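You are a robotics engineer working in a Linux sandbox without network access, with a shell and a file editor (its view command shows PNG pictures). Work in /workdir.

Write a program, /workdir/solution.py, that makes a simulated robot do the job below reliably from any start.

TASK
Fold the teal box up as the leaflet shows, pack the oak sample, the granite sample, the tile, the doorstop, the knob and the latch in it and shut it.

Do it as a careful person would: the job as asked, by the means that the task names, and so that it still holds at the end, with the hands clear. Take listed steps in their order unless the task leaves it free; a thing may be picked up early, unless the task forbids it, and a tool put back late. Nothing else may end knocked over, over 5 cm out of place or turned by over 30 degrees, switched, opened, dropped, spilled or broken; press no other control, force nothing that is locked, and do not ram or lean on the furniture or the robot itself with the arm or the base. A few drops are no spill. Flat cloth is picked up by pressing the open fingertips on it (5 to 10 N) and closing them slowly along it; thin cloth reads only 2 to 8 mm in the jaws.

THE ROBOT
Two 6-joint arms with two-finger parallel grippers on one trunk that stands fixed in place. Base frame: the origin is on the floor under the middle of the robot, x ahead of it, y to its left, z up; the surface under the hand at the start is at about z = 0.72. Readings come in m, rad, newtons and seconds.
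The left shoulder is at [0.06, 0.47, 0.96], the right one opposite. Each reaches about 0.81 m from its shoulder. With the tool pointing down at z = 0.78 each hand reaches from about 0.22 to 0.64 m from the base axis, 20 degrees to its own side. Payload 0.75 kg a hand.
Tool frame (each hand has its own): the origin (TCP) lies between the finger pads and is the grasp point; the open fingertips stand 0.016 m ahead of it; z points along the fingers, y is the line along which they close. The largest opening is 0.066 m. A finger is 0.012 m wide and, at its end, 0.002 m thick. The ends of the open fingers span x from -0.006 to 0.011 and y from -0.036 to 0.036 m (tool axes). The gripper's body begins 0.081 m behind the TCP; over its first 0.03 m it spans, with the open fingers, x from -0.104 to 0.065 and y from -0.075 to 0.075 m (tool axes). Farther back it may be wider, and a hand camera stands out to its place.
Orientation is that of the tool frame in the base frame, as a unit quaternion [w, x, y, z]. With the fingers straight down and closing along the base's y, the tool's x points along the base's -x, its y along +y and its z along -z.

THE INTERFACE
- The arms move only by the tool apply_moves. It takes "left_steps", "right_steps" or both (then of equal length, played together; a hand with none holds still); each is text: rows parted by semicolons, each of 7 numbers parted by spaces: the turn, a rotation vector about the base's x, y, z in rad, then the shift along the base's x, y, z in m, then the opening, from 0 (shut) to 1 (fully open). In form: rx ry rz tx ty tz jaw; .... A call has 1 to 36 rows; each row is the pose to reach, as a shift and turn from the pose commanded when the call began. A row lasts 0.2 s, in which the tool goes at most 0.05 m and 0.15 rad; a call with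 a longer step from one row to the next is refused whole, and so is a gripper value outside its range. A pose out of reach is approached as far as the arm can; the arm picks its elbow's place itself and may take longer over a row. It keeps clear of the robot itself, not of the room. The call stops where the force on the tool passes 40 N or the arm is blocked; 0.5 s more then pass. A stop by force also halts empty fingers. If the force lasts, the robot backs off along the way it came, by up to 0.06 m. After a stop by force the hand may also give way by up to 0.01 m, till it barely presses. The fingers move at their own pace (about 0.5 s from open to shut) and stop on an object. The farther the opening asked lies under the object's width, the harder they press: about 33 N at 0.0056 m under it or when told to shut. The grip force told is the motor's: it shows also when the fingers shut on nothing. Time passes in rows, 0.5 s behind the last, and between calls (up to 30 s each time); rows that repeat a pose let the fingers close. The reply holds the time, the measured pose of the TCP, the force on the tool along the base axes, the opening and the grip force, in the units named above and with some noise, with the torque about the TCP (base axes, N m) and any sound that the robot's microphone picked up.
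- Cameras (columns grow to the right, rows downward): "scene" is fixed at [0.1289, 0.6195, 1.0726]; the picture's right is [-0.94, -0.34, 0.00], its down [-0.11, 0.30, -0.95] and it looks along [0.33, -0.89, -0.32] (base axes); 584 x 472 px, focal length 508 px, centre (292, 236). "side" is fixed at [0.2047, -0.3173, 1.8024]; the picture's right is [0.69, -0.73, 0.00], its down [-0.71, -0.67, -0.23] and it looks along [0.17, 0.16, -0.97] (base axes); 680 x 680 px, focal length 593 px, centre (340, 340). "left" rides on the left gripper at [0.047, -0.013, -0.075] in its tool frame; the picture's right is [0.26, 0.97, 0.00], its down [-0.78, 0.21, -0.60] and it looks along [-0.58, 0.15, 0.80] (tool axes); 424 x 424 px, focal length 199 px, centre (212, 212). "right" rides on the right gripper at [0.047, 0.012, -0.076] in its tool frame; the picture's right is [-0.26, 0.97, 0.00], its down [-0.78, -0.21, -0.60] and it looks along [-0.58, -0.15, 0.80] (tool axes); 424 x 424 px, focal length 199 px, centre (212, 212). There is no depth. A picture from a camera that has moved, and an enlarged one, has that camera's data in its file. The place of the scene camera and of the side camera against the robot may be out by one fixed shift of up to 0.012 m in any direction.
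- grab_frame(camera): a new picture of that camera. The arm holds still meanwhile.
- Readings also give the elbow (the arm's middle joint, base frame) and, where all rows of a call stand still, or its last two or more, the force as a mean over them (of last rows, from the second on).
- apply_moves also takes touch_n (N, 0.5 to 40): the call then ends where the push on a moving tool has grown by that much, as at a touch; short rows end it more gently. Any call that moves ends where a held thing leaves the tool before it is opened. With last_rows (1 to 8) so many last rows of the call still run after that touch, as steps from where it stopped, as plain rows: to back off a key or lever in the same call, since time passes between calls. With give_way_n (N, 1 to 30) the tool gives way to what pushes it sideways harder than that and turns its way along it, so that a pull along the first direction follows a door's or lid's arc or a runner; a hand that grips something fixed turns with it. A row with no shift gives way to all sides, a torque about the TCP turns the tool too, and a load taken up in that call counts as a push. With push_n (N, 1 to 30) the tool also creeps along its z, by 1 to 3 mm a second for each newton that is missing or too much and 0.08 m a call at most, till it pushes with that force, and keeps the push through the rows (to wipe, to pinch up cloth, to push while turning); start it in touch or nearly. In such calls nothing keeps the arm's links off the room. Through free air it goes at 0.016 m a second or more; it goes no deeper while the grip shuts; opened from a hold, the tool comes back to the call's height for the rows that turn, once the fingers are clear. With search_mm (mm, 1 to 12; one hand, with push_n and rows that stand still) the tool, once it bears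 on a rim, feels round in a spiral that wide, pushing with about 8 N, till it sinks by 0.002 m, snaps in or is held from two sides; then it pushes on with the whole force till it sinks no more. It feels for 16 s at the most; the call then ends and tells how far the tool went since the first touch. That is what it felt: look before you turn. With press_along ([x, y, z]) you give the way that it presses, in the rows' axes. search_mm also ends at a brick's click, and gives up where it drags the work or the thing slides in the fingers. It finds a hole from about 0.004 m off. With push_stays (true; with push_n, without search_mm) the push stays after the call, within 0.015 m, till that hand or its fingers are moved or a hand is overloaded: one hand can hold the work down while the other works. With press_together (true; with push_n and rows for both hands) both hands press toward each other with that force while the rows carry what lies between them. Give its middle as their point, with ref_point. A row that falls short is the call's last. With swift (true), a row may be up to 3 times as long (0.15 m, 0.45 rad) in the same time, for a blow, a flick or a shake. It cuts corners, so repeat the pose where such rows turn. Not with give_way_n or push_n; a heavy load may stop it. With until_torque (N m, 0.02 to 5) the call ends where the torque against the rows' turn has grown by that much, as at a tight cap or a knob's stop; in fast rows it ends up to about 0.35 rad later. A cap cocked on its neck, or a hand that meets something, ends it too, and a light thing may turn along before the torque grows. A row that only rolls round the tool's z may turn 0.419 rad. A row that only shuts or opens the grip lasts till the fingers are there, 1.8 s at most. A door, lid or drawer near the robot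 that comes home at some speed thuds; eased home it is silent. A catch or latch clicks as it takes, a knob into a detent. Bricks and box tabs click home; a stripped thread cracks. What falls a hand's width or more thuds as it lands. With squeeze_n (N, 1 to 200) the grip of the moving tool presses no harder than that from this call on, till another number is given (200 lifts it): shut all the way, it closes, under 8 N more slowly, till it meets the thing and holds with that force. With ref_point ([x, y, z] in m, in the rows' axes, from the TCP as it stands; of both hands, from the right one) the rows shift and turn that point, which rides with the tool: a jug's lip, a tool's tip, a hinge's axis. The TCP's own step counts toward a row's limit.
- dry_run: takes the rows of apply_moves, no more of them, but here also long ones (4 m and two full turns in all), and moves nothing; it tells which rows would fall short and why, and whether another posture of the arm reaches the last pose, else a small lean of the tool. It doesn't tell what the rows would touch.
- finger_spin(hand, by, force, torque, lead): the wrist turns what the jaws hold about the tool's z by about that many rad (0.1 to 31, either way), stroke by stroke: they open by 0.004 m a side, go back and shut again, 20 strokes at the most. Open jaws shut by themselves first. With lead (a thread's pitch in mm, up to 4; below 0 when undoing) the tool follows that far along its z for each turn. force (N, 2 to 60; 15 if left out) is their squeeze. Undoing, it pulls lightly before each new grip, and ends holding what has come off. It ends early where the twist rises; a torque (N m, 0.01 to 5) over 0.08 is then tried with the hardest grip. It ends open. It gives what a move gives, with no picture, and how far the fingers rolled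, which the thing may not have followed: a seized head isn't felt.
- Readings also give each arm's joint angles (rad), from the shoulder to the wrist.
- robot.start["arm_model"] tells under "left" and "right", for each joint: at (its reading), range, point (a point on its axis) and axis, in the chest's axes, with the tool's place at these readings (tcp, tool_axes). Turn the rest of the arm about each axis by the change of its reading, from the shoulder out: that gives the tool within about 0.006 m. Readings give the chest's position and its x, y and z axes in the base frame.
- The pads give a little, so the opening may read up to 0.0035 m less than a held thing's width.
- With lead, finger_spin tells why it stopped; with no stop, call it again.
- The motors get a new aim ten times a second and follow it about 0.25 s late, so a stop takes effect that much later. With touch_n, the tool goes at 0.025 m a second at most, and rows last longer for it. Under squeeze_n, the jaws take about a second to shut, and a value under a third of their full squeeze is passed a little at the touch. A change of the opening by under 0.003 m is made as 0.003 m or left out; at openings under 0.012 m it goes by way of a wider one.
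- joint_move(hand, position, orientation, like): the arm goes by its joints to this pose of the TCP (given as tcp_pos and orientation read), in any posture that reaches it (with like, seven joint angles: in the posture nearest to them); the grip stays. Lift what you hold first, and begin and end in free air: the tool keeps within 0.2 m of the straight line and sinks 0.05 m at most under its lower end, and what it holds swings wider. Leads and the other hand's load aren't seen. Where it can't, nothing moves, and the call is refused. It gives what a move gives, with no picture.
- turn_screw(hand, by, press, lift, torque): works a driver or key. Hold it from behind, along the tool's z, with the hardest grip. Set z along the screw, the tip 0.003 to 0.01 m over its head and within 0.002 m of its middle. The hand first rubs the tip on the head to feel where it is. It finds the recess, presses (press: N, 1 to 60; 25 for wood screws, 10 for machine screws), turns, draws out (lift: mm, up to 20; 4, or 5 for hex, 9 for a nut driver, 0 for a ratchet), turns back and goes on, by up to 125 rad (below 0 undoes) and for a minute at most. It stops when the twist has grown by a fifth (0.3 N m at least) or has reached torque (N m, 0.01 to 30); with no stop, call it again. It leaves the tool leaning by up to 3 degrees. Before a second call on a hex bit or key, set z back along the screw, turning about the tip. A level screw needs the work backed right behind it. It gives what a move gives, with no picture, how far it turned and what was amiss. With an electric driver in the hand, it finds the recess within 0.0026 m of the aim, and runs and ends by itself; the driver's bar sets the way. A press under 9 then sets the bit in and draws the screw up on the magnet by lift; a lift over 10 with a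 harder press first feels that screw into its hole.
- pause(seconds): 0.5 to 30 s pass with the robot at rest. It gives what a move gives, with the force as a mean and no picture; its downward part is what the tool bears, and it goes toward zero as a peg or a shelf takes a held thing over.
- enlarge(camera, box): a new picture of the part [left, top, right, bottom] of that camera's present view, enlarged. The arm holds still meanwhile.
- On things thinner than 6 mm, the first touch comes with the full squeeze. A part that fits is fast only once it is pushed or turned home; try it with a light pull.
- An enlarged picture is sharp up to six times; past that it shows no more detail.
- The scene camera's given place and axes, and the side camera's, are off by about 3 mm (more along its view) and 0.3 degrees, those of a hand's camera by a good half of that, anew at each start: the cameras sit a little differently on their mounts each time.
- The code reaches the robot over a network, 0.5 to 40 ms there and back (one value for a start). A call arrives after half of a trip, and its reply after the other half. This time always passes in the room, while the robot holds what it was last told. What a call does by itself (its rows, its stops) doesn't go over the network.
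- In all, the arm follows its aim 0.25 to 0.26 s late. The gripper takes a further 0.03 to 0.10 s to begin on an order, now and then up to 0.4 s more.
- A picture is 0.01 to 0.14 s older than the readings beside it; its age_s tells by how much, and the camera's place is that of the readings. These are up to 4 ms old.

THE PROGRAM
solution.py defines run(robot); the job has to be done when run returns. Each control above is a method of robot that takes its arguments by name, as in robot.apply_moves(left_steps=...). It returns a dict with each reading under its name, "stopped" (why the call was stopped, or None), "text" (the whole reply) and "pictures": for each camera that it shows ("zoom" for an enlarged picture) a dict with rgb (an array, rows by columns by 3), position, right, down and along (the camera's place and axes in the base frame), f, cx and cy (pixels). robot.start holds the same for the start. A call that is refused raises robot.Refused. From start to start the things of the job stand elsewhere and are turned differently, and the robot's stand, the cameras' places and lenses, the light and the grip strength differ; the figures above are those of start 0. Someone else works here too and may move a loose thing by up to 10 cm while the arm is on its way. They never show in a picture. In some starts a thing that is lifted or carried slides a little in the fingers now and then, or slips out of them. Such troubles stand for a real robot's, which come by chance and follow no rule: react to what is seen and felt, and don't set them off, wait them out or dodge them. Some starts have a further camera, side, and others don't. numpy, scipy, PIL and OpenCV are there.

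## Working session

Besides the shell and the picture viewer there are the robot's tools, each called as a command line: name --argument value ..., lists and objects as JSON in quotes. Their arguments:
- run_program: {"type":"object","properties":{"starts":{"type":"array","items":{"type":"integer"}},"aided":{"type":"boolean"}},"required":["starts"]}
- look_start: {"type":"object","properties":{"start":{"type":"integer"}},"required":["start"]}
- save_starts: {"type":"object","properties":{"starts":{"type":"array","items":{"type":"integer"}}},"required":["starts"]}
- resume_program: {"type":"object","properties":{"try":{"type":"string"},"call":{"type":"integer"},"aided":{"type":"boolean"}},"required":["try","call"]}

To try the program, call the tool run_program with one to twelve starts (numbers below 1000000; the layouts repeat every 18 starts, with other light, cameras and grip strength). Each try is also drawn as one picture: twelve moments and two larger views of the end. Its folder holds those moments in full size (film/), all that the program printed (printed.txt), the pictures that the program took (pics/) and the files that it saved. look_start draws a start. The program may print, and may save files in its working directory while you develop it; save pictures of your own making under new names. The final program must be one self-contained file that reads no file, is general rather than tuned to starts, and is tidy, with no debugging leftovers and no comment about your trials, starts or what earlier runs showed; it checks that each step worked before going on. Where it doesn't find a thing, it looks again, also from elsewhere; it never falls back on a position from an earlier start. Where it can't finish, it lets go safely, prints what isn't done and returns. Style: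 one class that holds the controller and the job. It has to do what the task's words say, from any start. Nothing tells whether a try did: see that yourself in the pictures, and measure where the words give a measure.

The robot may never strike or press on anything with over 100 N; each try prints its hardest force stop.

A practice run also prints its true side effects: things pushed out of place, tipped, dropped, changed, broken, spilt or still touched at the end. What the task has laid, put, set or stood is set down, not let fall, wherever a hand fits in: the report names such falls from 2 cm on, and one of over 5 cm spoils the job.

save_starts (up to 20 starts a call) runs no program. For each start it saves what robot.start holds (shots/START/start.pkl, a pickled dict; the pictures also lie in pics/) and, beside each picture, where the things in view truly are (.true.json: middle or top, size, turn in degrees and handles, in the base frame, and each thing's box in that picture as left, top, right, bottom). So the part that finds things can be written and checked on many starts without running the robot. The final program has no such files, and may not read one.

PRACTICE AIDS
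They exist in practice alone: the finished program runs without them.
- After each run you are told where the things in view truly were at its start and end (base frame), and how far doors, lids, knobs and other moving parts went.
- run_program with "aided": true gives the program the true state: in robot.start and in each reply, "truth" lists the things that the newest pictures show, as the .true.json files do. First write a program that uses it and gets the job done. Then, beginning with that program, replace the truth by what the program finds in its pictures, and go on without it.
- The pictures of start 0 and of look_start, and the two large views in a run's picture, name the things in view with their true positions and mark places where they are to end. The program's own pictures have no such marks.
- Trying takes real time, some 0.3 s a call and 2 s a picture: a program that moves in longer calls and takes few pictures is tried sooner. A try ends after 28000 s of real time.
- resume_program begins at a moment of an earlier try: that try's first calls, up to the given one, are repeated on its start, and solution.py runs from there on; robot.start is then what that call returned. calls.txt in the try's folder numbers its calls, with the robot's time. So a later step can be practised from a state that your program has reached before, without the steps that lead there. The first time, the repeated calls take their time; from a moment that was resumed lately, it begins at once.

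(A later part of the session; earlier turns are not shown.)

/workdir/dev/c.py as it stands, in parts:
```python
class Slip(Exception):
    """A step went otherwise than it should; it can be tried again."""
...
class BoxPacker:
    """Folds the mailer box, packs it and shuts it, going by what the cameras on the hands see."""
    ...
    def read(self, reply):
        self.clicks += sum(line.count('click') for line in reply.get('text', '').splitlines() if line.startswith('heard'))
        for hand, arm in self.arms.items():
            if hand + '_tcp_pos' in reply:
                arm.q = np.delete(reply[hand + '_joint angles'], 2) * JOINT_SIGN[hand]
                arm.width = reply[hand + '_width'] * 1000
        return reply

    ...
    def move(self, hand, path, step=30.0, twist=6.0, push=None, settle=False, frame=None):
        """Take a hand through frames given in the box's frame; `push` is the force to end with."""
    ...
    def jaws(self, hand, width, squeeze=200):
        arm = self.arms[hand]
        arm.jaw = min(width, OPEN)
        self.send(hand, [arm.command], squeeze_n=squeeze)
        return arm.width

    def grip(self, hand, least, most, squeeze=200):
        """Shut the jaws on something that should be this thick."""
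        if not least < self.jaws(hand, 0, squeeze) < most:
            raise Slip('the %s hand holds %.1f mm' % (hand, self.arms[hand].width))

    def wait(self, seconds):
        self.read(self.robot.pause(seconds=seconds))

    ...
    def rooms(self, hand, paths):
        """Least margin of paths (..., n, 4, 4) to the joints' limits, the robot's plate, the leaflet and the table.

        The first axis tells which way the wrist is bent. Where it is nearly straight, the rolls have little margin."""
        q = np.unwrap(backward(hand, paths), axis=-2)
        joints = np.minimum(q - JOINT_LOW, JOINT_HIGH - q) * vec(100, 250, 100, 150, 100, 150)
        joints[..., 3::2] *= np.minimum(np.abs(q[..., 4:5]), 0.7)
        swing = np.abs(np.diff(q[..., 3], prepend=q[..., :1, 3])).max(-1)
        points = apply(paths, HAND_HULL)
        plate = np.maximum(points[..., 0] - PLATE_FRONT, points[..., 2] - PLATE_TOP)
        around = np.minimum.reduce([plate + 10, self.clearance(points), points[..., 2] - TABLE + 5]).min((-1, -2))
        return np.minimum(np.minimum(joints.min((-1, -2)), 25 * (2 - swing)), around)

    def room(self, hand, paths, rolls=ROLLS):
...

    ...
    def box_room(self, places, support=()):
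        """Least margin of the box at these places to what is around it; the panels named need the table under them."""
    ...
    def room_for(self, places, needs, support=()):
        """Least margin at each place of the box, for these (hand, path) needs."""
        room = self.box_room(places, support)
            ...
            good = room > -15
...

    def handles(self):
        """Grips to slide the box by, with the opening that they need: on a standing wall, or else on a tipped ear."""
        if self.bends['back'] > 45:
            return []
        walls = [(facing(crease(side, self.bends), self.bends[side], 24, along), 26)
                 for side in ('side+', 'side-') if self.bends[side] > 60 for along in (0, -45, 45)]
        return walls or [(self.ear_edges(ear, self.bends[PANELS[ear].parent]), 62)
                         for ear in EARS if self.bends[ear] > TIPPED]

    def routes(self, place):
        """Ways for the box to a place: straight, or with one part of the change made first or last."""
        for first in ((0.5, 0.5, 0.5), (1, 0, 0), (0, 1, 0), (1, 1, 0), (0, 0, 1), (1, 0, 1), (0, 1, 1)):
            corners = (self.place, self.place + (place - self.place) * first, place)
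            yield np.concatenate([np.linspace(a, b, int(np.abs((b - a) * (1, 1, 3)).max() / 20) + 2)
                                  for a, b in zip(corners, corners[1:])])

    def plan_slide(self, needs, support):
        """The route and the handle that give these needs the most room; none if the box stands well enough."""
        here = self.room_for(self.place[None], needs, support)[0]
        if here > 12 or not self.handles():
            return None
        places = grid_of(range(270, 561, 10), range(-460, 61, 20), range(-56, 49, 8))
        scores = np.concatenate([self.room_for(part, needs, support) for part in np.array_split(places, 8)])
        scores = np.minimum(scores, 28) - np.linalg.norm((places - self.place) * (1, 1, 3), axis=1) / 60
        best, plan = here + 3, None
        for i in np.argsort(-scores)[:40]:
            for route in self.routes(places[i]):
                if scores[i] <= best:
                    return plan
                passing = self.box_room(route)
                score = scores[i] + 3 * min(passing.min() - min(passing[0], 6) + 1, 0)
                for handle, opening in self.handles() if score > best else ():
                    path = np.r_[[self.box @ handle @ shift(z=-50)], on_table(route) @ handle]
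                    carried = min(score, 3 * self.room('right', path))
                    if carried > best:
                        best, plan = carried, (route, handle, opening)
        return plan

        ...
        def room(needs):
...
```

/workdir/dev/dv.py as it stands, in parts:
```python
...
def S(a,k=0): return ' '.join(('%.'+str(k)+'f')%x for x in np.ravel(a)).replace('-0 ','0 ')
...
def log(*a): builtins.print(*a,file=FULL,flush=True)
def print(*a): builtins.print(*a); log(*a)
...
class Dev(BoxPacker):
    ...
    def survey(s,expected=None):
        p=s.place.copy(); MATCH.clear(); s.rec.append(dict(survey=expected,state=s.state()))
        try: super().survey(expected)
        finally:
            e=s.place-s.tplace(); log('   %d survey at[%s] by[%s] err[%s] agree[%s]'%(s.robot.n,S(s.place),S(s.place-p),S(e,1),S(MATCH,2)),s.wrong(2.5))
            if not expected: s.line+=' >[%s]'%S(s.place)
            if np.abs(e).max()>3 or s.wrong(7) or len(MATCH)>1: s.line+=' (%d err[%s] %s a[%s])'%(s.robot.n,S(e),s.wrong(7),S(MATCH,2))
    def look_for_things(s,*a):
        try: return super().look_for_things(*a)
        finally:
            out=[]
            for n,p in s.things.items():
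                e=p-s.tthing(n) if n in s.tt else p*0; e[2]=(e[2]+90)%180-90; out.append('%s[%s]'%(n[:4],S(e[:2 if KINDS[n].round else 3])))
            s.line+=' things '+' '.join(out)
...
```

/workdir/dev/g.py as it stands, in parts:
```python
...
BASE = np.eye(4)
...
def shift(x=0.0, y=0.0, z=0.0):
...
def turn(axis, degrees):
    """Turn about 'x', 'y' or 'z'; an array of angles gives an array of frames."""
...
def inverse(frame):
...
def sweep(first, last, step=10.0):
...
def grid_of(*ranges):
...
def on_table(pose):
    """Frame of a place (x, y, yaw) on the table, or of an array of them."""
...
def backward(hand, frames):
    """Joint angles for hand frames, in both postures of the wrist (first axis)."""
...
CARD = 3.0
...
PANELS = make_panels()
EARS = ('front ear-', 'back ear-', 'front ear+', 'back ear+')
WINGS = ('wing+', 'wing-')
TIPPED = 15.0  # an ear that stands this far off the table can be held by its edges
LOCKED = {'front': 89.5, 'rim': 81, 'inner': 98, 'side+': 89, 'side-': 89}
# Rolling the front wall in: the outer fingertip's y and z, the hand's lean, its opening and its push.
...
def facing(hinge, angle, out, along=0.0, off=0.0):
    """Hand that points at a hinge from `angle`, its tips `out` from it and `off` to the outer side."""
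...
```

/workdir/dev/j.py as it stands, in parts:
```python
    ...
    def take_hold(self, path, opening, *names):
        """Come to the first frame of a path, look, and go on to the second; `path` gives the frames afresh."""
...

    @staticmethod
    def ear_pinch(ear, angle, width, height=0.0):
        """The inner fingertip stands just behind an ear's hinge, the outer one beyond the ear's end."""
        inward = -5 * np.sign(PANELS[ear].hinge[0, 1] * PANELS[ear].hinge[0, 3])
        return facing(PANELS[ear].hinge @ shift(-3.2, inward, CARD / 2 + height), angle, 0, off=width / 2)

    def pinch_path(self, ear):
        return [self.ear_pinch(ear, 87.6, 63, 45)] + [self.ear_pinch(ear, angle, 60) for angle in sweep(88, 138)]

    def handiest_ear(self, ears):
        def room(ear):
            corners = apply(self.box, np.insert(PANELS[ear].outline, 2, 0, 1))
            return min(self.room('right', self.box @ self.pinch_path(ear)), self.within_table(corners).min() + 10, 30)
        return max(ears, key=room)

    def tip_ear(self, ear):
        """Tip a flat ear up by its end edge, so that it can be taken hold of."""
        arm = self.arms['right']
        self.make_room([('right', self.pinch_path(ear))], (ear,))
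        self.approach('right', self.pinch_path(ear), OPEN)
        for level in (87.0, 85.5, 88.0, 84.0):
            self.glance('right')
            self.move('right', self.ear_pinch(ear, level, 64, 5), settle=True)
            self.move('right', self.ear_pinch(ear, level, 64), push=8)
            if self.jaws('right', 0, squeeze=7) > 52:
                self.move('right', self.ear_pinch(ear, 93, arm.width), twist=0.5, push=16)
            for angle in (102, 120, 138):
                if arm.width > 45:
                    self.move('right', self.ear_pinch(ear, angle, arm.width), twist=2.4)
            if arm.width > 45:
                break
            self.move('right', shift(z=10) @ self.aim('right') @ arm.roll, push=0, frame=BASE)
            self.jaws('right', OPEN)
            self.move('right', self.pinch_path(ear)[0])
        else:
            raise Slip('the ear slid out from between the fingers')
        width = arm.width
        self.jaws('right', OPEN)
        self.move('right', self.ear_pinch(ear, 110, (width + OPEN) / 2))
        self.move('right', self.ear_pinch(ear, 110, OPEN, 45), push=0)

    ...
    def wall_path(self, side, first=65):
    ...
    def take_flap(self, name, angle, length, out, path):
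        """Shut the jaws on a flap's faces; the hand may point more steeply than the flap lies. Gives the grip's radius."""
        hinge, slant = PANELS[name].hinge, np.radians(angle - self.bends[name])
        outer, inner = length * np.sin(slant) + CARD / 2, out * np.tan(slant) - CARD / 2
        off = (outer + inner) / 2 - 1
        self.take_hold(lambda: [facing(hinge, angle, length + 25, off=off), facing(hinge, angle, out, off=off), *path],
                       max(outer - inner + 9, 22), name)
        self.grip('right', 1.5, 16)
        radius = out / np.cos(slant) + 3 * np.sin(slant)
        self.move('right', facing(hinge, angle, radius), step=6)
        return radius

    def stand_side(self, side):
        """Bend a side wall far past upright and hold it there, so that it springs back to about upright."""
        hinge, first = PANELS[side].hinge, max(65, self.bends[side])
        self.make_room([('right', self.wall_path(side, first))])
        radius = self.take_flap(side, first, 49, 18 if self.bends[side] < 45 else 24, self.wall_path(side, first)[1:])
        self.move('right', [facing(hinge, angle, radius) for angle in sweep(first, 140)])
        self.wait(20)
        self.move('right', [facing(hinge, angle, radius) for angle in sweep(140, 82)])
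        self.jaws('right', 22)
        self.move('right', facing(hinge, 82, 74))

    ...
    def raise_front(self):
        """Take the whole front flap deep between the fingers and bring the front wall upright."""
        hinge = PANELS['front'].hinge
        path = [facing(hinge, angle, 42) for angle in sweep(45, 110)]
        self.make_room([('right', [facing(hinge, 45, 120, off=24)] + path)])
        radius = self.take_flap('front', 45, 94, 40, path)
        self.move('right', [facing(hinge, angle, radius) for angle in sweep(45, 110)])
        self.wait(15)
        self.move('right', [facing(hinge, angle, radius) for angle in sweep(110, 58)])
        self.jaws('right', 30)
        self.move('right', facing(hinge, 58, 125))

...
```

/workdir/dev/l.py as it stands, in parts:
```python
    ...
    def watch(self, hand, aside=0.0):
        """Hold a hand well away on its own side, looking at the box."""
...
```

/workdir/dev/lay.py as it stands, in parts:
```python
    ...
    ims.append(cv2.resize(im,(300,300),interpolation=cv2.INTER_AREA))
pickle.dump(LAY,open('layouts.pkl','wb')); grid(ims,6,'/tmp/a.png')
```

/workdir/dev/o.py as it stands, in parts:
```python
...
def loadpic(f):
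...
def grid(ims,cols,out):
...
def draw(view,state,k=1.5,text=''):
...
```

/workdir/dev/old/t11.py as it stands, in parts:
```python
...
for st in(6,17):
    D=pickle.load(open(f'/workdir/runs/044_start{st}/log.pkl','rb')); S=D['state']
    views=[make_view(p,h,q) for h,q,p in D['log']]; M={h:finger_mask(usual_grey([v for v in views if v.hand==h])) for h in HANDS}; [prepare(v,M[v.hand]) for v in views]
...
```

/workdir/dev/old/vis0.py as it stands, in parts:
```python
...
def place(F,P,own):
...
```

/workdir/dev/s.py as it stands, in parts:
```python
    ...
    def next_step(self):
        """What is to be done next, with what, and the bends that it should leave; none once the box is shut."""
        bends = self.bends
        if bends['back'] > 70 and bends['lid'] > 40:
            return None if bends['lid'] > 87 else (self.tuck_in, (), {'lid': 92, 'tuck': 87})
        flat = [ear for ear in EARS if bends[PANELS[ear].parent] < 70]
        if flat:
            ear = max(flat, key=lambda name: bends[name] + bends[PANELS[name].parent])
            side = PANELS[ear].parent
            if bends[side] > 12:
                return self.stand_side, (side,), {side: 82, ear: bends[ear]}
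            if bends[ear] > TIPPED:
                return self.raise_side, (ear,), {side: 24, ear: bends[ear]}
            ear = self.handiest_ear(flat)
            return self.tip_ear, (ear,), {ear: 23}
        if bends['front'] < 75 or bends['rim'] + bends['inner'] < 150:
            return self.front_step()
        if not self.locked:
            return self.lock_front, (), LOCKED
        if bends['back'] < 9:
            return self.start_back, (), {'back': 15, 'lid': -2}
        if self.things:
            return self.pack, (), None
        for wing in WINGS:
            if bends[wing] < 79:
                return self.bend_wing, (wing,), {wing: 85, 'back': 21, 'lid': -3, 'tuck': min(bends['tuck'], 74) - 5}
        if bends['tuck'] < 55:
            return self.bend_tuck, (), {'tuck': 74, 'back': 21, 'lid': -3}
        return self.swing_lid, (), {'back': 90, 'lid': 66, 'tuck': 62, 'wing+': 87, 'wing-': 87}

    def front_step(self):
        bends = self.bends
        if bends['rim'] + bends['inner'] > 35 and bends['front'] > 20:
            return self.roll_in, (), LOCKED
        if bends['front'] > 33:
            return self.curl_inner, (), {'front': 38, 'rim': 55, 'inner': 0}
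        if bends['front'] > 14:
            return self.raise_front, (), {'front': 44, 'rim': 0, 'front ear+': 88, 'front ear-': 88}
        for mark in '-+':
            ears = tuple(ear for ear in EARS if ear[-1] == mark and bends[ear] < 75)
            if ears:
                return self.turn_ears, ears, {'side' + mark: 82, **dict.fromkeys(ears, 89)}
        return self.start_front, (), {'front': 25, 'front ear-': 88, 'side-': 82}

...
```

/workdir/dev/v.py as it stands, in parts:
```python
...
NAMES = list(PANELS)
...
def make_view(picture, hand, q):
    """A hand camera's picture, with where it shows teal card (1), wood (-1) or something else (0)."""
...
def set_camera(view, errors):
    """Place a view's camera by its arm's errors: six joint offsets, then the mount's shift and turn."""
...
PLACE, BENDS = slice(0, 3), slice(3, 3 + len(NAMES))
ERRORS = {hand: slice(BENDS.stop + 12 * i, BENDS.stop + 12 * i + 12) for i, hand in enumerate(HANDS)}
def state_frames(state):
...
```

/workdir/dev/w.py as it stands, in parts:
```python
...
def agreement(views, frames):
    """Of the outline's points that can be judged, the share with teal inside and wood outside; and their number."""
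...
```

```bash
cd /workdir; cut -c1-260 runs/048_start6/full.txt | head -30; cd dev; python3 - <<'EOF'
import base64,zlib,pickle
exec(open('/workdir/dev/o.py').read()); exec(''.join(open(f).read() for f in 'c.py l.py j.py p.py s.py'.split()))
st=pickle.loads(zlib.decompress(base64.b64decode(open('../runs/045_start6/state_95.txt').read())))
b=BoxPacker.__new__(BoxPacker); b.__dict__.update(st)
needs=[('right',b.wall_path('side-'))]
print(b.room_for(b.place[None],needs)); pl=b.plan_slide(needs,()); print(pl[0][[0,-1]], b.room_for(pl[0][-1:],needs))
print(b.table[::20,:160:8].astype(int)[4:15])
EOF
```

```text
== 95 stand_side s-
   98 glance by[0.0 -1.1 0.2] err[-0.7 0.6 0.5] 
    101 r move w61.8 e[2 1 1] box[1 -1 0 0] 
    102 r jaws 0 w42.4 e[-2 -1 -2] box[0 -2 1 0] fe- 16
    103 r move w42.4 e[-3 -2 -4] box[-1 18 -15 0] 
    104 r move w42.4 e[-2 0 -3] box[0 -4 -1 0] fe- 14
    105 r jaws 56 w55.6 e[-4 1 -1] box[2 -4 -2 0] fe- 13 s- 19
    106 r move w56.4 e[-1 -1 -3] box[21 -8 -4 6] fe- 11 front -2
   ! heard: thud
   114 survey at[382 -437 -70] by[-78 -137 -70] err[2.4 0.7 0.4] agree[0.06 0.06 0.12 0.22 0.07 0.07 0.20 0.98] be- 3/0 back 4/-0 lid -3/0 s+ 3/-0 w+ -6/0
   117 glance by[-0.9 -1.3 0.0] err[1.5 -0.7 0.4] be- 3/0 back 4/-0 lid -3/0 s+ 3/-0 w+ -6/0
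    120 r move w26.7 e[-2 -1 2] box[-1 -1 0 1] fe- 18 front 0
    121 r jaws 0 w17.5 e[-2 0 -0] box[-1 0 0 1] s- 14
stand side did not work: the right hand holds 17.5 mm
    122 r jaws 33 w31.6 e[4 0 3] box[-1 0 0 1] s- 18
    123 r move w33.5 e[-2 1 1] box[-1 0 0 1] 
   128 survey at[381 -437 -70] by[0 2 -1] err[0.1 1.1 -0.2] agree[0.95] be- 3/0 back 5/0 s+ 3/-0 w+ -6/0
95 stand_side s- w42.4 <thud> >[382 -437 -70] (114 err[2 1 0]  a[0.06 0.06 0.12 0.22 0.07 0.07 0.20 0.98]) w17.5 | s- 18
== 128 stand_side s-
   131 glance by[-0.7 -0.1 0.2] err[-0.6 1.0 0.0] be- 3/0 back 5/0 s+ 3/-0 w+ -6/0
    134 r move w27.0 e[0 -1 1] box[1 0 0 1] lid -2
    135 r jaws 0 w17.8 e[0 0 -1] box[1 0 0 1] s- 14
stand side did not work: the right hand holds 17.8 mm
    136 r jaws 33 w31.6 e[4 0 2] box[1 0 0 0] s- 18
    137 r move w33.8 e[-2 1 -0] box[1 0 0 0] 
   141 survey at[382 -436 -70] by[2 1 0] err[1.0 2.0 0.0] agree[0.95] be- 3/0 back 4/0 s+ 3/-0 w+ -6/0
128 stand_side s- w17.8 | 
== 141 stand_side s-
   144 glance by[-0.3 -1.1 0.1] err[0.7 0.9 0.1] be- 3/0 back 4/0 s+ 3/-0 w+ -6/0
    147 r move w27.3 e[0 2 1] box[1 -1 0 0] 
[-10.6]
[[ 466.2 -320.3   15.3]
 [ 460.  -300.     0. ]] [26.2]
[[-200 -160 -120  -80  -40    5   45   85  125  165  195  197  200  205  206  210  210  210  190  150]
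 [-200 -160 -120  -80  -40    5   45   85  125  165  205  245  285  305  306  310  270  230  190  150]
 [-200 -160 -120  -80  -40    5   45   85  125  165  205  245  285  325  345  305  265  225  185  145]
 [-200 -160 -120  -80  -40    5   45   85  125  165  205  245  285  325  345  305  265  225  185  145]
 [-200 -160 -120  -80  -40    5   45   85  125  165  205  245  285  325  345  305  265  225  185  145]
 [-200 -160 -120  -80  -40    5   45   85  125  165  205  245  285  325  345  305  265  225  185  145]
 [-200 -160 -120  -80  -40    5   45   85  125  165  205  245  285  325  345  305  265  225  185  145]
 [-200 -160 -120  -80  -40    5   45   85  125  165  205  245  285  325  325  305  265  225  185  145]
 [-200 -160 -120  -80  -40    5   45   85  125  165  205  225  225  225  225  225  225  220  180  140]
 [-200 -160 -120  -80  -40    5   45   85  125  125  125  125  125  125  125  125  125  125  125  125]
 [-200 -160 -120  -80  -40    5   25   25   25   25   25   25   25   25   25   25   25   25   25   25]]
```

View /workdir/runs/048_start6/film.png

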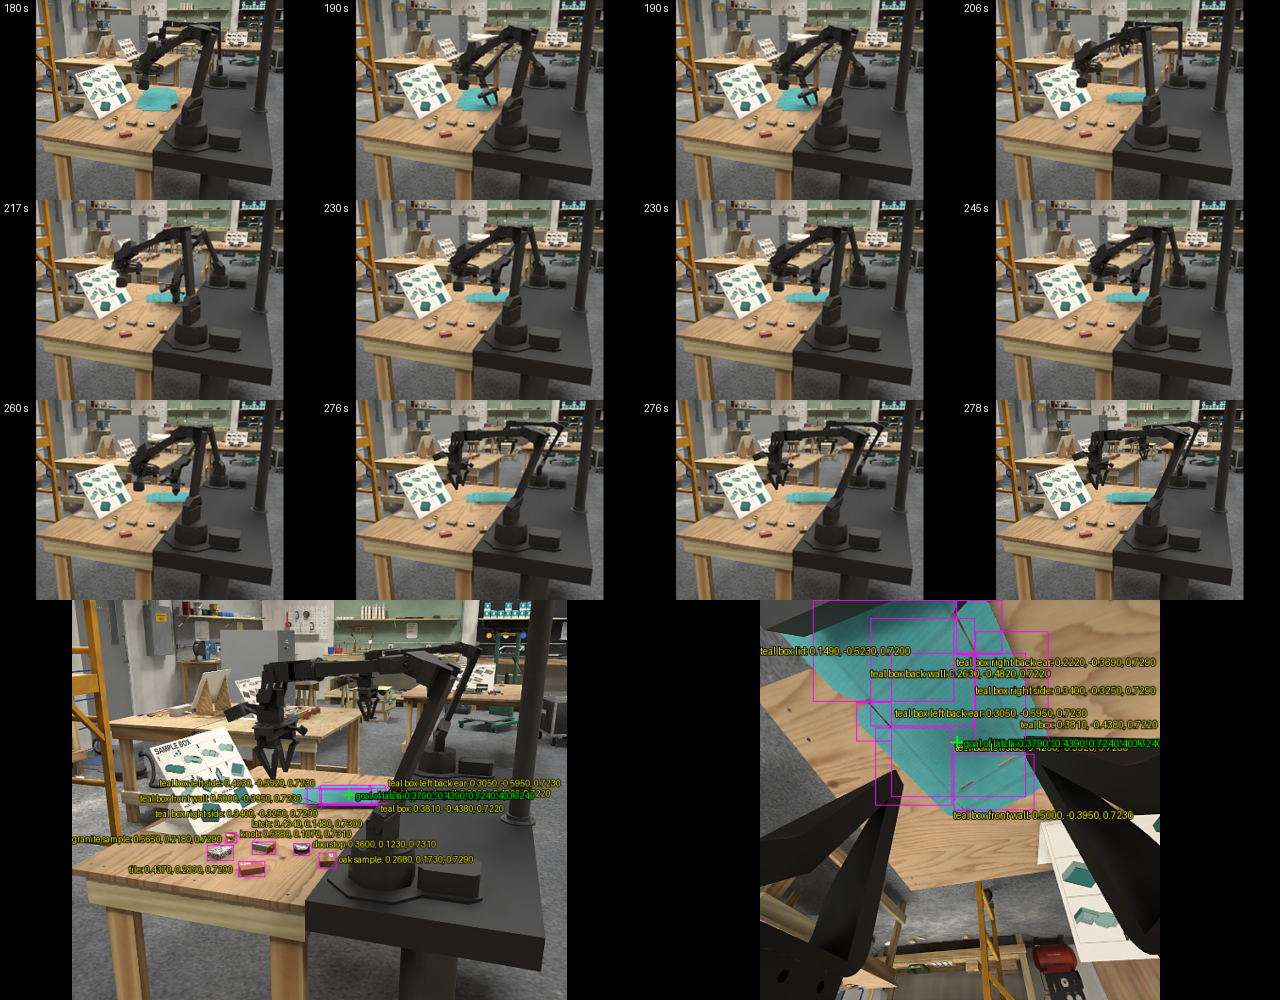

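```bash
cd /workdir/dev
python3 - <<'EOF'
c=open('c.py').read()
c=c.replace("q = np.unwrap(backward(hand, paths), axis=-2)","q = np.unwrap(backward(hand, paths), axis=-2) - self.arms[hand].offset")
a=c.index("    def handles("); b=c.index("    def routes(")
c=c[:a]+'''    def handles(self):
        """Grips on the side walls to slide the box by: the wall, the hand's angle, and the place along the wall."""
        if self.bends['back'] > 45:
            return {}
        sides = [side for side in SIDES if self.bends[side] > 60] or [side for side in SIDES if self.bends[side] > RAISED]
        return {(side, angle, along): facing(PANELS[side].hinge, angle, 24, along)
                for side in sides for angle in [max(65, self.bends[side])] for along in (0, -45, 45)}

'''+c[b:]
a=c.index("    def plan_slide(")
c=c[:a]+'''    def plan_slide(self, needs, support, handles):
        """The route and the handle that give these needs the most room; none if the box stands well enough."""
        here = self.room_for(self.place[None], needs, support)[0]
        if here > 9 or not handles:
            return None
        places = grid_of(range(270, 561, 10), range(-500, 61, 20), range(-56, 57, 8))
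        scores = np.concatenate([self.room_for(part, needs, support) for part in np.array_split(places, 8)])
        scores = np.minimum(scores, 28) - np.linalg.norm((places - self.place) * (1, 1, 3), axis=1) / 80
        best, plan = here + 3, None
        for i in np.argsort(-scores)[:60]:
            for route in self.routes(places[i]):
                if scores[i] <= best:
                    return plan
                passing = self.box_room(route)
                score = scores[i] + 3 * min(passing.min() - min(passing[0], 6) + 1, 0)
                for key, handle in handles.items() if score > best else ():
                    path = np.r_[[self.box @ handle @ shift(z=-50)], on_table(route) @ handle]
                    carried = min(score, 3 * self.room('right', path))
                    if carried > best:
                        best, plan = carried, SimpleNamespace(route=route, key=key, handle=handle,
                                                              path=inverse(self.box) @ path[1:])
        return plan

    def roomiest(self, options):
        """The first of these lists of needs that the box can be given enough room for, or else the best."""
        rooms = []
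        for needs in options:
            plan = self.plan_slide(needs, (), self.handles())
            rooms.append(self.room_for(plan.route[-1:] if plan else self.place[None], needs)[0])
            if rooms[-1] > 9:
                break
        return options[np.argmax(rooms)]

    def slide(self, plan):
        """Slide the box along a route, by the handle that the right hand holds."""
        route = plan.route + np.linspace(self.place - plan.route[0], 0, len(plan.route))
        self.move('right', on_table(route) @ shift(z=1) @ plan.handle, step=21, twist=7, frame=BASE)
        self.place = route[-1]
        self.move('right', plan.handle)

    def make_room(self, needs, support=()):
        """Slide the box to where the hands can do what comes next."""
        for _ in range(2):
            plan = self.plan_slide(needs, support, self.handles())
            if plan is None:
                return
            side, angle, along = plan.key
            self.watch('left')
            self.take_flap(side, angle, 49, 24, plan.path, along)
            self.slide(plan)
            self.jaws('right', 22)
            self.move('right', plan.handle @ shift(z=-50))
            self.survey({side: max(self.bends[side], 32)})
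            if self.room_for(self.place[None], needs, support)[0] > 3:
                return
'''
open('c.py','w').write(c)
g=open('g.py').read()
g=g.replace("WINGS = ('wing+', 'wing-')\n","SIDES, WINGS = ('side-', 'side+'), ('wing+', 'wing-')\n").replace("LOCKED =","RAISED = 14.0  # a wall that stands this far off the table can be held by its faces\nLOCKED =")
open('g.py','w').write(g)
s=open('s.py').read().replace("bends[side] > 12","bends[side] > RAISED").replace("bends['front'] > 14","bends['front'] > RAISED"); open('s.py','w').write(s)
j=open('j.py').read()
a=j.index("    @staticmethod\n    def ear_edges"); b=j.index("    def stand_side")
j=j[:a]+'''    @staticmethod
    def ear_edges(ear, angle, height=0.0, outward=0.0):
        """The fingers lie against the long edges of a tipped ear, whose side wall stands at `angle`."""
        hinge = PANELS[PANELS[ear].parent].hinge
        along = 126 * np.sign(hinge[1, 1] * PANELS[ear].hinge[1, 3])
        return facing(hinge @ turn('y', -angle) @ shift(25.4 + outward, along, 4.5 + height), 90, 0)

    def wall_path(self, side, first=65):
        hinge = PANELS[side].hinge
        return [facing(hinge, first, 74, off=22)] + [facing(hinge, angle, 24) for angle in sweep(first, 140)]

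    def raise_side(self, ear):
        """Hold a tipped ear by its edges, take the blank to where there is room, and turn the side wall up a little."""
        side, lifting = PANELS[ear].parent, [self.ear_edges(ear, angle) for angle in sweep(0, 56)]
        plan = self.plan_slide([('right', lifting), ('right', self.wall_path(side))], (), {ear: lifting[0]})
        onward = [*plan.path, *plan.path[-1] @ inverse(lifting[0]) @ lifting] if plan else lifting
        self.take_hold(lambda: [self.ear_edges(ear, 0, 45), lifting[0], *onward], 60)
        self.grip('right', 36, 48, squeeze=25)
        if plan:
            self.slide(plan)
        self.move('right', lifting)
        self.wait(5)
        self.move('right', [self.ear_edges(ear, angle) for angle in sweep(46, 28)])
        self.jaws('right', 49)
        self.arms['right'].jaw = 58
        self.move('right', [self.ear_edges(ear, 28, 10, 3), self.ear_edges(ear, 28, 60, 3)], step=12)

    def take_flap(self, name, angle, length, out, path, along=0.0):
        """Shut the jaws on a flap's faces; the hand may point more steeply than the flap lies. Gives the grip's radius."""
        hinge, slant = PANELS[name].hinge, np.radians(angle - self.bends[name])
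        radius = out
        out = out * np.cos(slant)
        outer, inner = length * np.sin(slant) + CARD / 2, out * np.tan(slant) - CARD / 2
        off = (outer + inner) / 2
        self.take_hold(lambda: [facing(hinge, angle, reach, along, off) for reach in (length + 25, out)] + list(path),
                       max(outer - inner + 10, 26), name)
        self.grip('right', 1.5, 26)
        self.move('right', facing(hinge, angle, radius, along), step=6)
        if self.arms['right'].width < 1.2:
            raise Slip('the %s has slid out of the fingers' % name)

'''+j[b:]
j=j.replace('''        radius = self.take_flap(side, first, 49, 18 if self.bends[side] < 45 else 24, self.wall_path(side, first)[1:])
        self.move('right', [facing(hinge, angle, radius) for angle in sweep(first, 140)])
        self.wait(20)
        self.move('right', [facing(hinge, angle, radius) for angle in sweep(140, 82)])
''','''        self.take_flap(side, first, 49, 26, self.wall_path(side, first)[1:])
        self.move('right', [facing(hinge, angle, 26) for angle in sweep(first, 140)])
        self.wait(20)
        self.move('right', [facing(hinge, angle, 26) for angle in sweep(140, 82)])
''')
j=j.replace('''        radius = self.take_flap('front', 45, 94, 40, path)
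        self.move('right', [facing(hinge, angle, radius) for angle in sweep(45, 110)])
        self.wait(15)
        self.move('right', [facing(hinge, angle, radius) for angle in sweep(110, 58)])
''','''        self.take_flap('front', 45, 94, 43, path)
        self.move('right', path)
        self.wait(15)
        self.move('right', [facing(hinge, angle, 43) for angle in sweep(110, 58)])
''').replace("path = [facing(hinge, angle, 42) for angle in sweep(45, 110)]","path = [facing(hinge, angle, 43) for angle in sweep(45, 110)]")
j=j.replace('''length, out, path, along=0.0):
        """Shut the jaws on a flap's faces; the hand may point more steeply than the flap lies. Gives the grip's radius."""''','''length, radius, path, along=0.0):
        """Shut the jaws on a flap's faces, `radius` from its hinge; the hand may point more steeply than the flap lies."""''').replace('''        radius = out
        out = out * np.cos(slant)
''','''        out = (radius - 3 * np.sin(slant)) * np.cos(slant)
''')
open('j.py','w').write(j)
d=open('dv.py').read()
d=d.replace("            if not expected: s.line+=' >[%s]'%S(s.place)\n","").replace("    def look_for_things(s","    def slide(s,p):\n        super().slide(p); s.line+=' >[%s]'%S(s.place)\n    def look_for_things(s")
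open('dv.py','w').write(d)
EOF
grep -n "w1\.\|w0\." ../runs/04[5-8]*/full.txt | head -5; grep -rh "w0\.[0-9]\|w-" ../runs/04[0-3]*/printed.txt | head -3 | cut -c1-100; ./dry;  ./mk dev "" 045 65
```

```text
../runs/047_start6/full.txt:8:    104 r move w1.9 e[0 0 0] box[2 -3 0 1] s- 84
../runs/047_start6/full.txt:10:    105 r move w1.9 e[4 2 1] box[2 -1 -1 13] s- 70 back -2
../runs/047_start6/full.txt:11:    106 r move w1.9 e[4 2 0] box[-1 -2 -1 17] s- 68
../runs/047_start6/full.txt:28:    132 r jaws 0 w1.9 e[9 -3 8] box[-1 -2 -1 0] s- 61
../runs/047_start6/full.txt:29:    133 r move w1.9 e[0 -3 0] box[0 -1 -1 1] s- 64
[(8, 0, 165, 50, 0)] w0.0 e[ 1 -3 -1] F[ 4 -3 -3] box[ 1 13 -0 0 0] {tuck 124.4}
[(25, 0, 165, 50, 0)] w0.0 e[-2 2 -1] F[ 4 -0 -4] box[ 1 13 -0 0 0] {back 5.9, tuck 84.6, lid -1.1}
[(50, 0, 165, 55, 0)] w0.0 e[-1 0 -0] F[-0 -0 -3] box[ 1 13 -0 0 0] {}
0 slides 4 FAIL pack () no hand can take the latch room 40 [350. -20.   8.]
1 slides 7 rollI[43,-14,-32]!6 calls 382 rows 2805 12s
2 slides 9 stanSs-!-3 turnEf-[36,-32,8]!6 rollI[31,-22,-16]!-6{l2:roll_in} calls 395 rows 2906 12s
3 slides 8 calls 383 rows 2651 8s
4 slides 7 stanSs+!3 stanSs-!-7 turnEf-[36,-28,0]!6 calls 383 rows 2846 7s
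5 slides 8 calls 381 rows 2677 8s
6 slides 7 calls 374 rows 2686 7s
7 slides 8 calls 382 rows 2632 7s
8 slides 8 stanSs-!5 calls 399 rows 2731 7s
9 slides 7 calls 373 rows 2687 7s
10 slides 6 FAIL pack () no hand can take the latch room 99 [350. -20.   8.]
11 slides 7 rollI[33,-16,8]!4 calls 383 rows 2776 7s
12 slides 7 calls 380 rows 2697 7s
13 slides 7 calls 382 rows 2713 7s
14 slides 9 calls 401 rows 2794 9s
15 slides 7 turnEf-[37,-32,16]!6, rollI[33,-20,-24]!6, FAIL pack () no hand can take the granite sample room 99 [420.  60.   0.]
16 slides 7 calls 375 rows 2807 7s
17 slides 7 rollI[38,-18,-8]!5 calls 374 rows 2705 9s
```

resume_program --try "runs/045_start6" --call 65 --aided true

```text
start 6: the program ran to its end; ended at 693 s after 279 calls; force stops 0; side effects: none; picture: runs/049_start6/film.png
truly, at the start (base frame, m): teal box middle [0.447, -0.156, 0.721], turned -170.0 degrees; oak sample middle [0.268, 0.173, 0.729], turned -67.0 degrees; teal box inside top [0.447, -0.158, 0.723], turned -170.0 degrees; granite sample middle [0.565, 0.218, 0.729], turned -100.0 degrees; tile middle [0.437, 0.289, 0.729], turned 39.0 degrees; doorstop middle [0.36, 0.123, 0.731], turned -65.0 degrees; knob middle [0.588, 0.107, 0.731], turned -72.0 degrees; latch middle [0.464, 0.148, 0.73], turned 172.0 degrees; teal box right front ear middle [0.306, -0.051, 0.721], turned to -0.0 degrees (shut 90.0, open 0.0); teal box right side middle [0.327, -0.177, 0.721], turned to 0.0 degrees (shut 90.0, open 0.0); teal box front wall middle [0.425, -0.032, 0.721], turned to -0.0 degrees (shut 90.0, open 0.0); teal box wall top middle [0.421, -0.004, 0.721], turned to -0.0 degrees (shut 90.0, open 0.0); teal box inner wall middle [0.416, 0.023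, 0.721], turned to 0.0 degrees (shut 90.0, open 0.0); teal box right back ear middle [0.349, -0.301, 0.721], turned to 0.0 degrees (shut 90.0, open 0.0); teal box back wall middle [0.468, -0.281, 0.721], turned to -0.0 degrees (shut 90.0, open 0.0); teal box left front ear middle [0.544, -0.01, 0.721], turned to -0.0 degrees (shut 90.0, open 0.0)
truly, at the end (base frame, m): teal box middle [0.45, -0.297, 0.722], turned 179.0 degrees; oak sample middle [0.268, 0.173, 0.729], turned -67.0 degrees; teal box inside top [0.45, -0.298, 0.723], turned 179.0 degrees; granite sample middle [0.565, 0.218, 0.729], turned -100.0 degrees; tile middle [0.437, 0.289, 0.729], turned 39.0 degrees; doorstop middle [0.36, 0.123, 0.731], turned -65.0 degrees; knob middle [0.588, 0.107, 0.731], turned -72.0 degrees; latch middle [0.464, 0.148, 0.73], turned 172.0 degrees; teal box right back ear middle [0.37, -0.393, 0.754], turned to 90.5 degrees (shut 90.0, open 0.0); teal box right side middle [0.345, -0.295, 0.745], turned to 69.2 degrees (shut 90.0, open 0.0); teal box right lid wing middle [0.336, -0.546, 0.722], turned to 0.4 degrees (shut 90.0, open 0.0); teal box back wall middle [0.449, -0.423, 0.722], turned to 0.0 degrees (shut 90.0, open 0.0); teal box left back ear middle [0.53, -0.396, 0.755], turned to 89.7 degrees (shut 90.0, open 0.0); teal box right front ear middle [0.374, -0.2, 0.755], turned to 94.5 degrees (shut 90.0, open 0.0); teal box lid middle [0.447, -0.544, 0.722], turned to -0.0 degrees (shut 90.0, open 0.0); teal box inner wall middle [0.452, -0.152, 0.789], turned to 1.2 degrees (shut 90.0, open 0.0)
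truly, parts that move: teal box right front ear turns from 90 (shut) to 0 (open) degrees: -0 at the start, -6.8 to 158 on the way, 94.5 at the end; teal box right side turns from 90 (shut) to 0 (open) degrees: 0 at the start, -0.2 to 138.8 on the way, 69.2 at the end; teal box front wall turns from 90 (shut) to 0 (open) degrees: -0 at the start, -1.9 to 103.1 on the way, 56.2 at the end; teal box wall top turns from 90 (shut) to 0 (open) degrees: -0 at the start, -0.4 to 12.3 on the way, 1.2 at the end; teal box inner wall turns from 90 (shut) to 0 (open) degrees: 0 at the start, 0 to 5.2 on the way, 1.2 at the end; teal box right back ear turns from 90 (shut) to 0 (open) degrees: 0 at the start, -6.6 to 158.2 on the way, 90.5 at the end; teal box back wall turns from 90 (shut) to 0 (open) degrees: -0 at the start, -0.6 to 0.3 on the way, 0 at the end; teal box left front ear turns from 90 (shut) to 0 (open) degrees: -0 at the start, -8 to 157.8 on the way, 94.5 at the end
65 raise_side fe- w42.4 >[450 -320 0] | s- 28
83 stand_side s- w5.7 | fe- 2 s- 82
100 tip_ear be+ w57.5 (119 err[-1 3 -0]  a[0.99]) | be+ 20
119 raise_side be+ w42.4 >[410 -300 -16] | s+ 28
137 stand_side s+ w6.5 (154 err[-1 4 -0]  a[0.98]) | be+ -1 s+ 82
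154 turn_ears fe-,be- w1.9 >[410 -220 0] w1.9 w1.9 | fe- 91 be- 90
209 turn_ears fe+,be+ w1.9 >[380 -240 8] w1.9 w1.9 | fe+ 90 be+ 90
260 start_front  w1.9 | front 26
276 raise_front  w1.9 >[380 -280 16] w5.4 (309 err[-1 2 0]  a[0.87 0.84 0.87 0.99]) | s- 69 front 57 fe+ 95 s+ 69
stand side did not work: a pose was out of reach
309 stand_side s- w1.9 >[450 -300 0] | 
stand side did not work: the box is not where it was
326 stand_side s- | 
stand side did not work: the box is not where it was
334 stand_side s- | 
Not done (stand side keeps failing): the box is neither folded up nor shut; not packed: oak sample, granite sample, tile, doorstop, knob, latch.
END calls 344 t 693 cpu 30 {}
```

```bash
cd /workdir; grep -n "glance\|survey" runs/049_start6/full.txt | cut -d: -f2- | cut -c1-150 | head -32; sed -n '/== 276/,/== 326/p' runs/049_start6/full.txt | cut -c1-330
```

```text
   68 glance by[-0.7 0.5 0.2] err[-0.5 0.0 0.1] 
   83 survey at[454 -320 -0] by[4 0 -0] err[1.1 1.2 -0.1] agree[0.97] 
   86 glance by[-1.1 1.0 0.2] err[-0.0 2.3 0.1] 
   100 survey at[453 -320 -0] by[0 -2 -1] err[0.2 1.7 -0.4] agree[0.97] 
   103 glance by[0.2 -0.2 0.0] err[0.4 1.5 -0.4] 
   119 survey at[451 -317 -1] by[-3 4 -1] err[-1.2 3.1 -0.2] agree[0.99] 
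   122 glance by[1.6 -1.6 0.1] err[0.3 1.6 -0.1] 
   137 survey at[407 -299 -15] by[-3 1 1] err[-0.6 2.8 -0.2] agree[0.98] 
   140 glance by[1.1 -0.2 0.1] err[0.5 2.5 -0.2] 
   154 survey at[411 -300 -15] by[2 -1 -0] err[-1.2 3.7 -0.4] agree[0.98] 
   157 glance by[0.5 -1.1 -0.2] err[-0.7 2.7 -0.6] 
   171 survey at[409 -219 -1] by[-1 1 -1] err[-0.5 2.1 0.4] agree[0.98] 
   180 glance by[-0.5 -2.3 0.0] err[-1.0 -0.3 0.4] 
   193 glance by[0.9 0.7 0.1] err[-0.1 0.4 0.5] 
   209 survey at[408 -218 -0] by[-2 3 0] err[-1.0 2.4 -0.3] agree[0.98] fe- 94/91
   212 glance by[0.4 -1.3 -0.1] err[-0.6 1.1 -0.4] fe- 94/91
   224 survey at[383 -238 9] by[3 2 1] err[0.7 1.7 -0.4] agree[0.98] fe- 94/91
   233 glance by[-1.1 -2.4 0.1] err[-1.4 1.3 -0.4] 
   246 glance by[2.1 -0.6 -0.3] err[0.7 1.7 0.3] 
   260 survey at[382 -239 9] by[-2 3 0] err[-1.1 1.2 -0.4] agree[0.99] fe- 94/91
   263 glance by[-1.1 -2.2 -0.4] err[-2.2 -1.0 -0.8] fe- 94/91
   276 survey at[381 -244 7] by[0 -3 -2] err[-1.2 0.1 -0.4] agree[0.99] 
   279 glance by[0.3 -0.0 -0.2] err[-0.9 0.1 -0.6] 
   292 survey at[380 -277 16] by[0 3 0] err[0.2 2.0 0.2] agree[0.99] 
   295 glance by[0.8 -0.2 0.2] err[1.1 1.8 0.5] 
   309 survey at[379 -276 16] by[-2 1 -0] err[-1.3 1.8 0.5] agree[0.87 0.84 0.87 0.99] inner -4/1
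   312 glance by[0.7 -1.1 0.1] err[-0.6 0.6 0.6] inner -4/1
   326 survey at[451 -295 -1] by[1 5 -1] err[1.5 2.1 0.3] agree[0.99] inner -3/1
   329 glance by[0.0 0.0 0.0] err[1.5 2.1 0.3] inner -3/1
   334 survey at[451 -295 -1] by[0 0 -0] err[1.0 2.2 0.2] agree[0.99] inner -3/1
   337 glance by[0.0 0.0 0.0] err[1.0 2.2 0.2] inner -3/1
   342 survey at[450 -295 -1] by[-1 0 -0] err[0.1 1.9 0.1] agree[0.99] inner -3/1
== 276 raise_front 
   279 glance by[0.3 -0.0 -0.2] err[-0.9 0.1 -0.6] 
    282 r move w25.9 e[-2 -2 -1] box[1 0 1 0] 
    283 r jaws 0 w1.9 e[-1 -2 -0] box[-1 0 1 0] 
    284 r move w1.9 e[-2 -3 -1] box[-1 0 1 0] 
    285 r move w1.9 e[0 0 -0] box[-5 -34 10 0] 
    286 r move w1.9 e[1 0 1] box[1 2 0 0] 
    287 r jaws 22 w21.9 e[-1 -1 0] box[0 1 0 0] 
    288 r move w21.9 e[-1 0 -0] box[0 1 0 0] 
   292 survey at[380 -277 16] by[0 3 0] err[0.2 2.0 0.2] agree[0.99] 
   295 glance by[0.8 -0.2 0.2] err[1.1 1.8 0.5] 
    298 r move w29.7 e[-2 -1 -2] box[-2 -1 0 0] 
    299 r jaws 0 w5.4 e[-2 -2 1] box[-1 1 0 0] front 21 rim 12 inner 5
    300 r move w2.2 e[0 1 -0] box[1 0 0 0] front 42 rim 2 inner 1
    301 r move w3.5 e[0 2 3] box[2 -7 1 0] fe- 145 s- 77 front 98 rim 7 fe+ 132 s+ 74
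    302 r wait w2.7 e[0 -1 2] box[2 -7 1 0] s- 70 front 103 rim 5 fe+ 144 s+ 69
    303 r move w2.2 e[-2 0 -1] box[-1 -1 0 0] fe- 95 front 57 rim 1 fe+ 95
    304 r jaws 30 w30.0 e[-3 0 -1] box[-1 -1 0 0] 
    305 r move w30.0 e[-4 3 0] box[-1 -1 0 0] 
   309 survey at[379 -276 16] by[-2 1 -0] err[-1.3 1.8 0.5] agree[0.87 0.84 0.87 0.99] inner -4/1
276 raise_front  w1.9 >[380 -280 16] w5.4 (309 err[-1 2 0]  a[0.87 0.84 0.87 0.99]) | s- 69 front 57 fe+ 95 s+ 69
== 309 stand_side s-
   312 glance by[0.7 -1.1 0.1] err[-0.6 0.6 0.6] inner -4/1
    315 r move w25.9 e[2 1 1] box[0 -1 -1 0] 
    316 r jaws 0 w1.9 e[3 0 3] box[2 -1 0 0] 
    317 r move w1.9 e[3 0 3] box[2 -1 0 0] 
    318 r move w1.9 e[0 4 1] box[61 -39 -18 0] s+ 67
    319 r move w1.9 e[0 4 1] box[0 3 -1 0] 
    320 r jaws 22 w21.9 e[0 4 1] box[0 3 -1 0] 
   REACH ['right hand out of reach, approached as far as the arm can: row 2 (row 2: joint 2 at its end (1 is at the shoulder); short by 0.006 m and 0.0 rad)'] {'left': '-0.35 -0.18 2.18 -1.19 0.98 -1.34 want -0.35 -0.18 2.17 -1.19 0.98 -1.34', 'right': '0.19 1.22 0.48 0.11 1.82 1.79 want 0.19 1.32 0.20 0.11 1.99 1.79'}
    321 r move w21.9 e[0 0 0] box[0 3 -1 0] 
stand side did not work: a pose was out of reach
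   326 survey at[451 -295 -1] by[1 5 -1] err[1.5 2.1 0.3] agree[0.99] inner -3/1
309 stand_side s- w1.9 >[450 -300 0] | 
== 326 stand_side s-
```

```bash
cd /workdir/dev; cat > show.py <<'EOF'
"""show.py run call [call..]: the views with the state that was believed just after"""
exec(open('/workdir/dev/o.py').read())
R=glob.glob('/workdir/runs/%s*'%sys.argv[1])[0]; L=pickle.load(open(R+'/log.pkl','rb')); rec=[r for r in L['rec'] if 'n' in r]
pics=sorted(f for f in glob.glob(R+'/pics/*.png') if '/000_' not in f)
def getview(n):
    i=[r['n'] for r in rec].index(n); r=rec[i]; v=make_view(loadpic(pics[i+len(pics)-len(rec)]),r['hand'],r['q']); set_camera(v,r['state'][ERRORS[r['hand']]]); return v,r
def true_state(r):
    s=r['state'].copy(); s[PLACE]=r['tplace']; s[BENDS]=[r['tb'].get(n,0) for n in NAMES]; return s
if __name__=='__main__' and len(sys.argv)>2:
    ims=[]
    for a in sys.argv[2:]:
        v,r=getview(int(a.rstrip('t'))); s=true_state(r) if a[-1]=='t' else r['state']
        ims.append(draw(v,s,1.4*424/v.image.shape[0],a+' %s %.2f %d'%(r['by'],*agreement([v],state_frames(s)))))
    grid(ims,3,'/tmp/a.png')
EOF
ls ../runs/049_start6/pics | tail -4; python3 show.py 049 329 308 309
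```

```text
384_right.json
384_right.png
385_zoom.json
385_zoom.png
```

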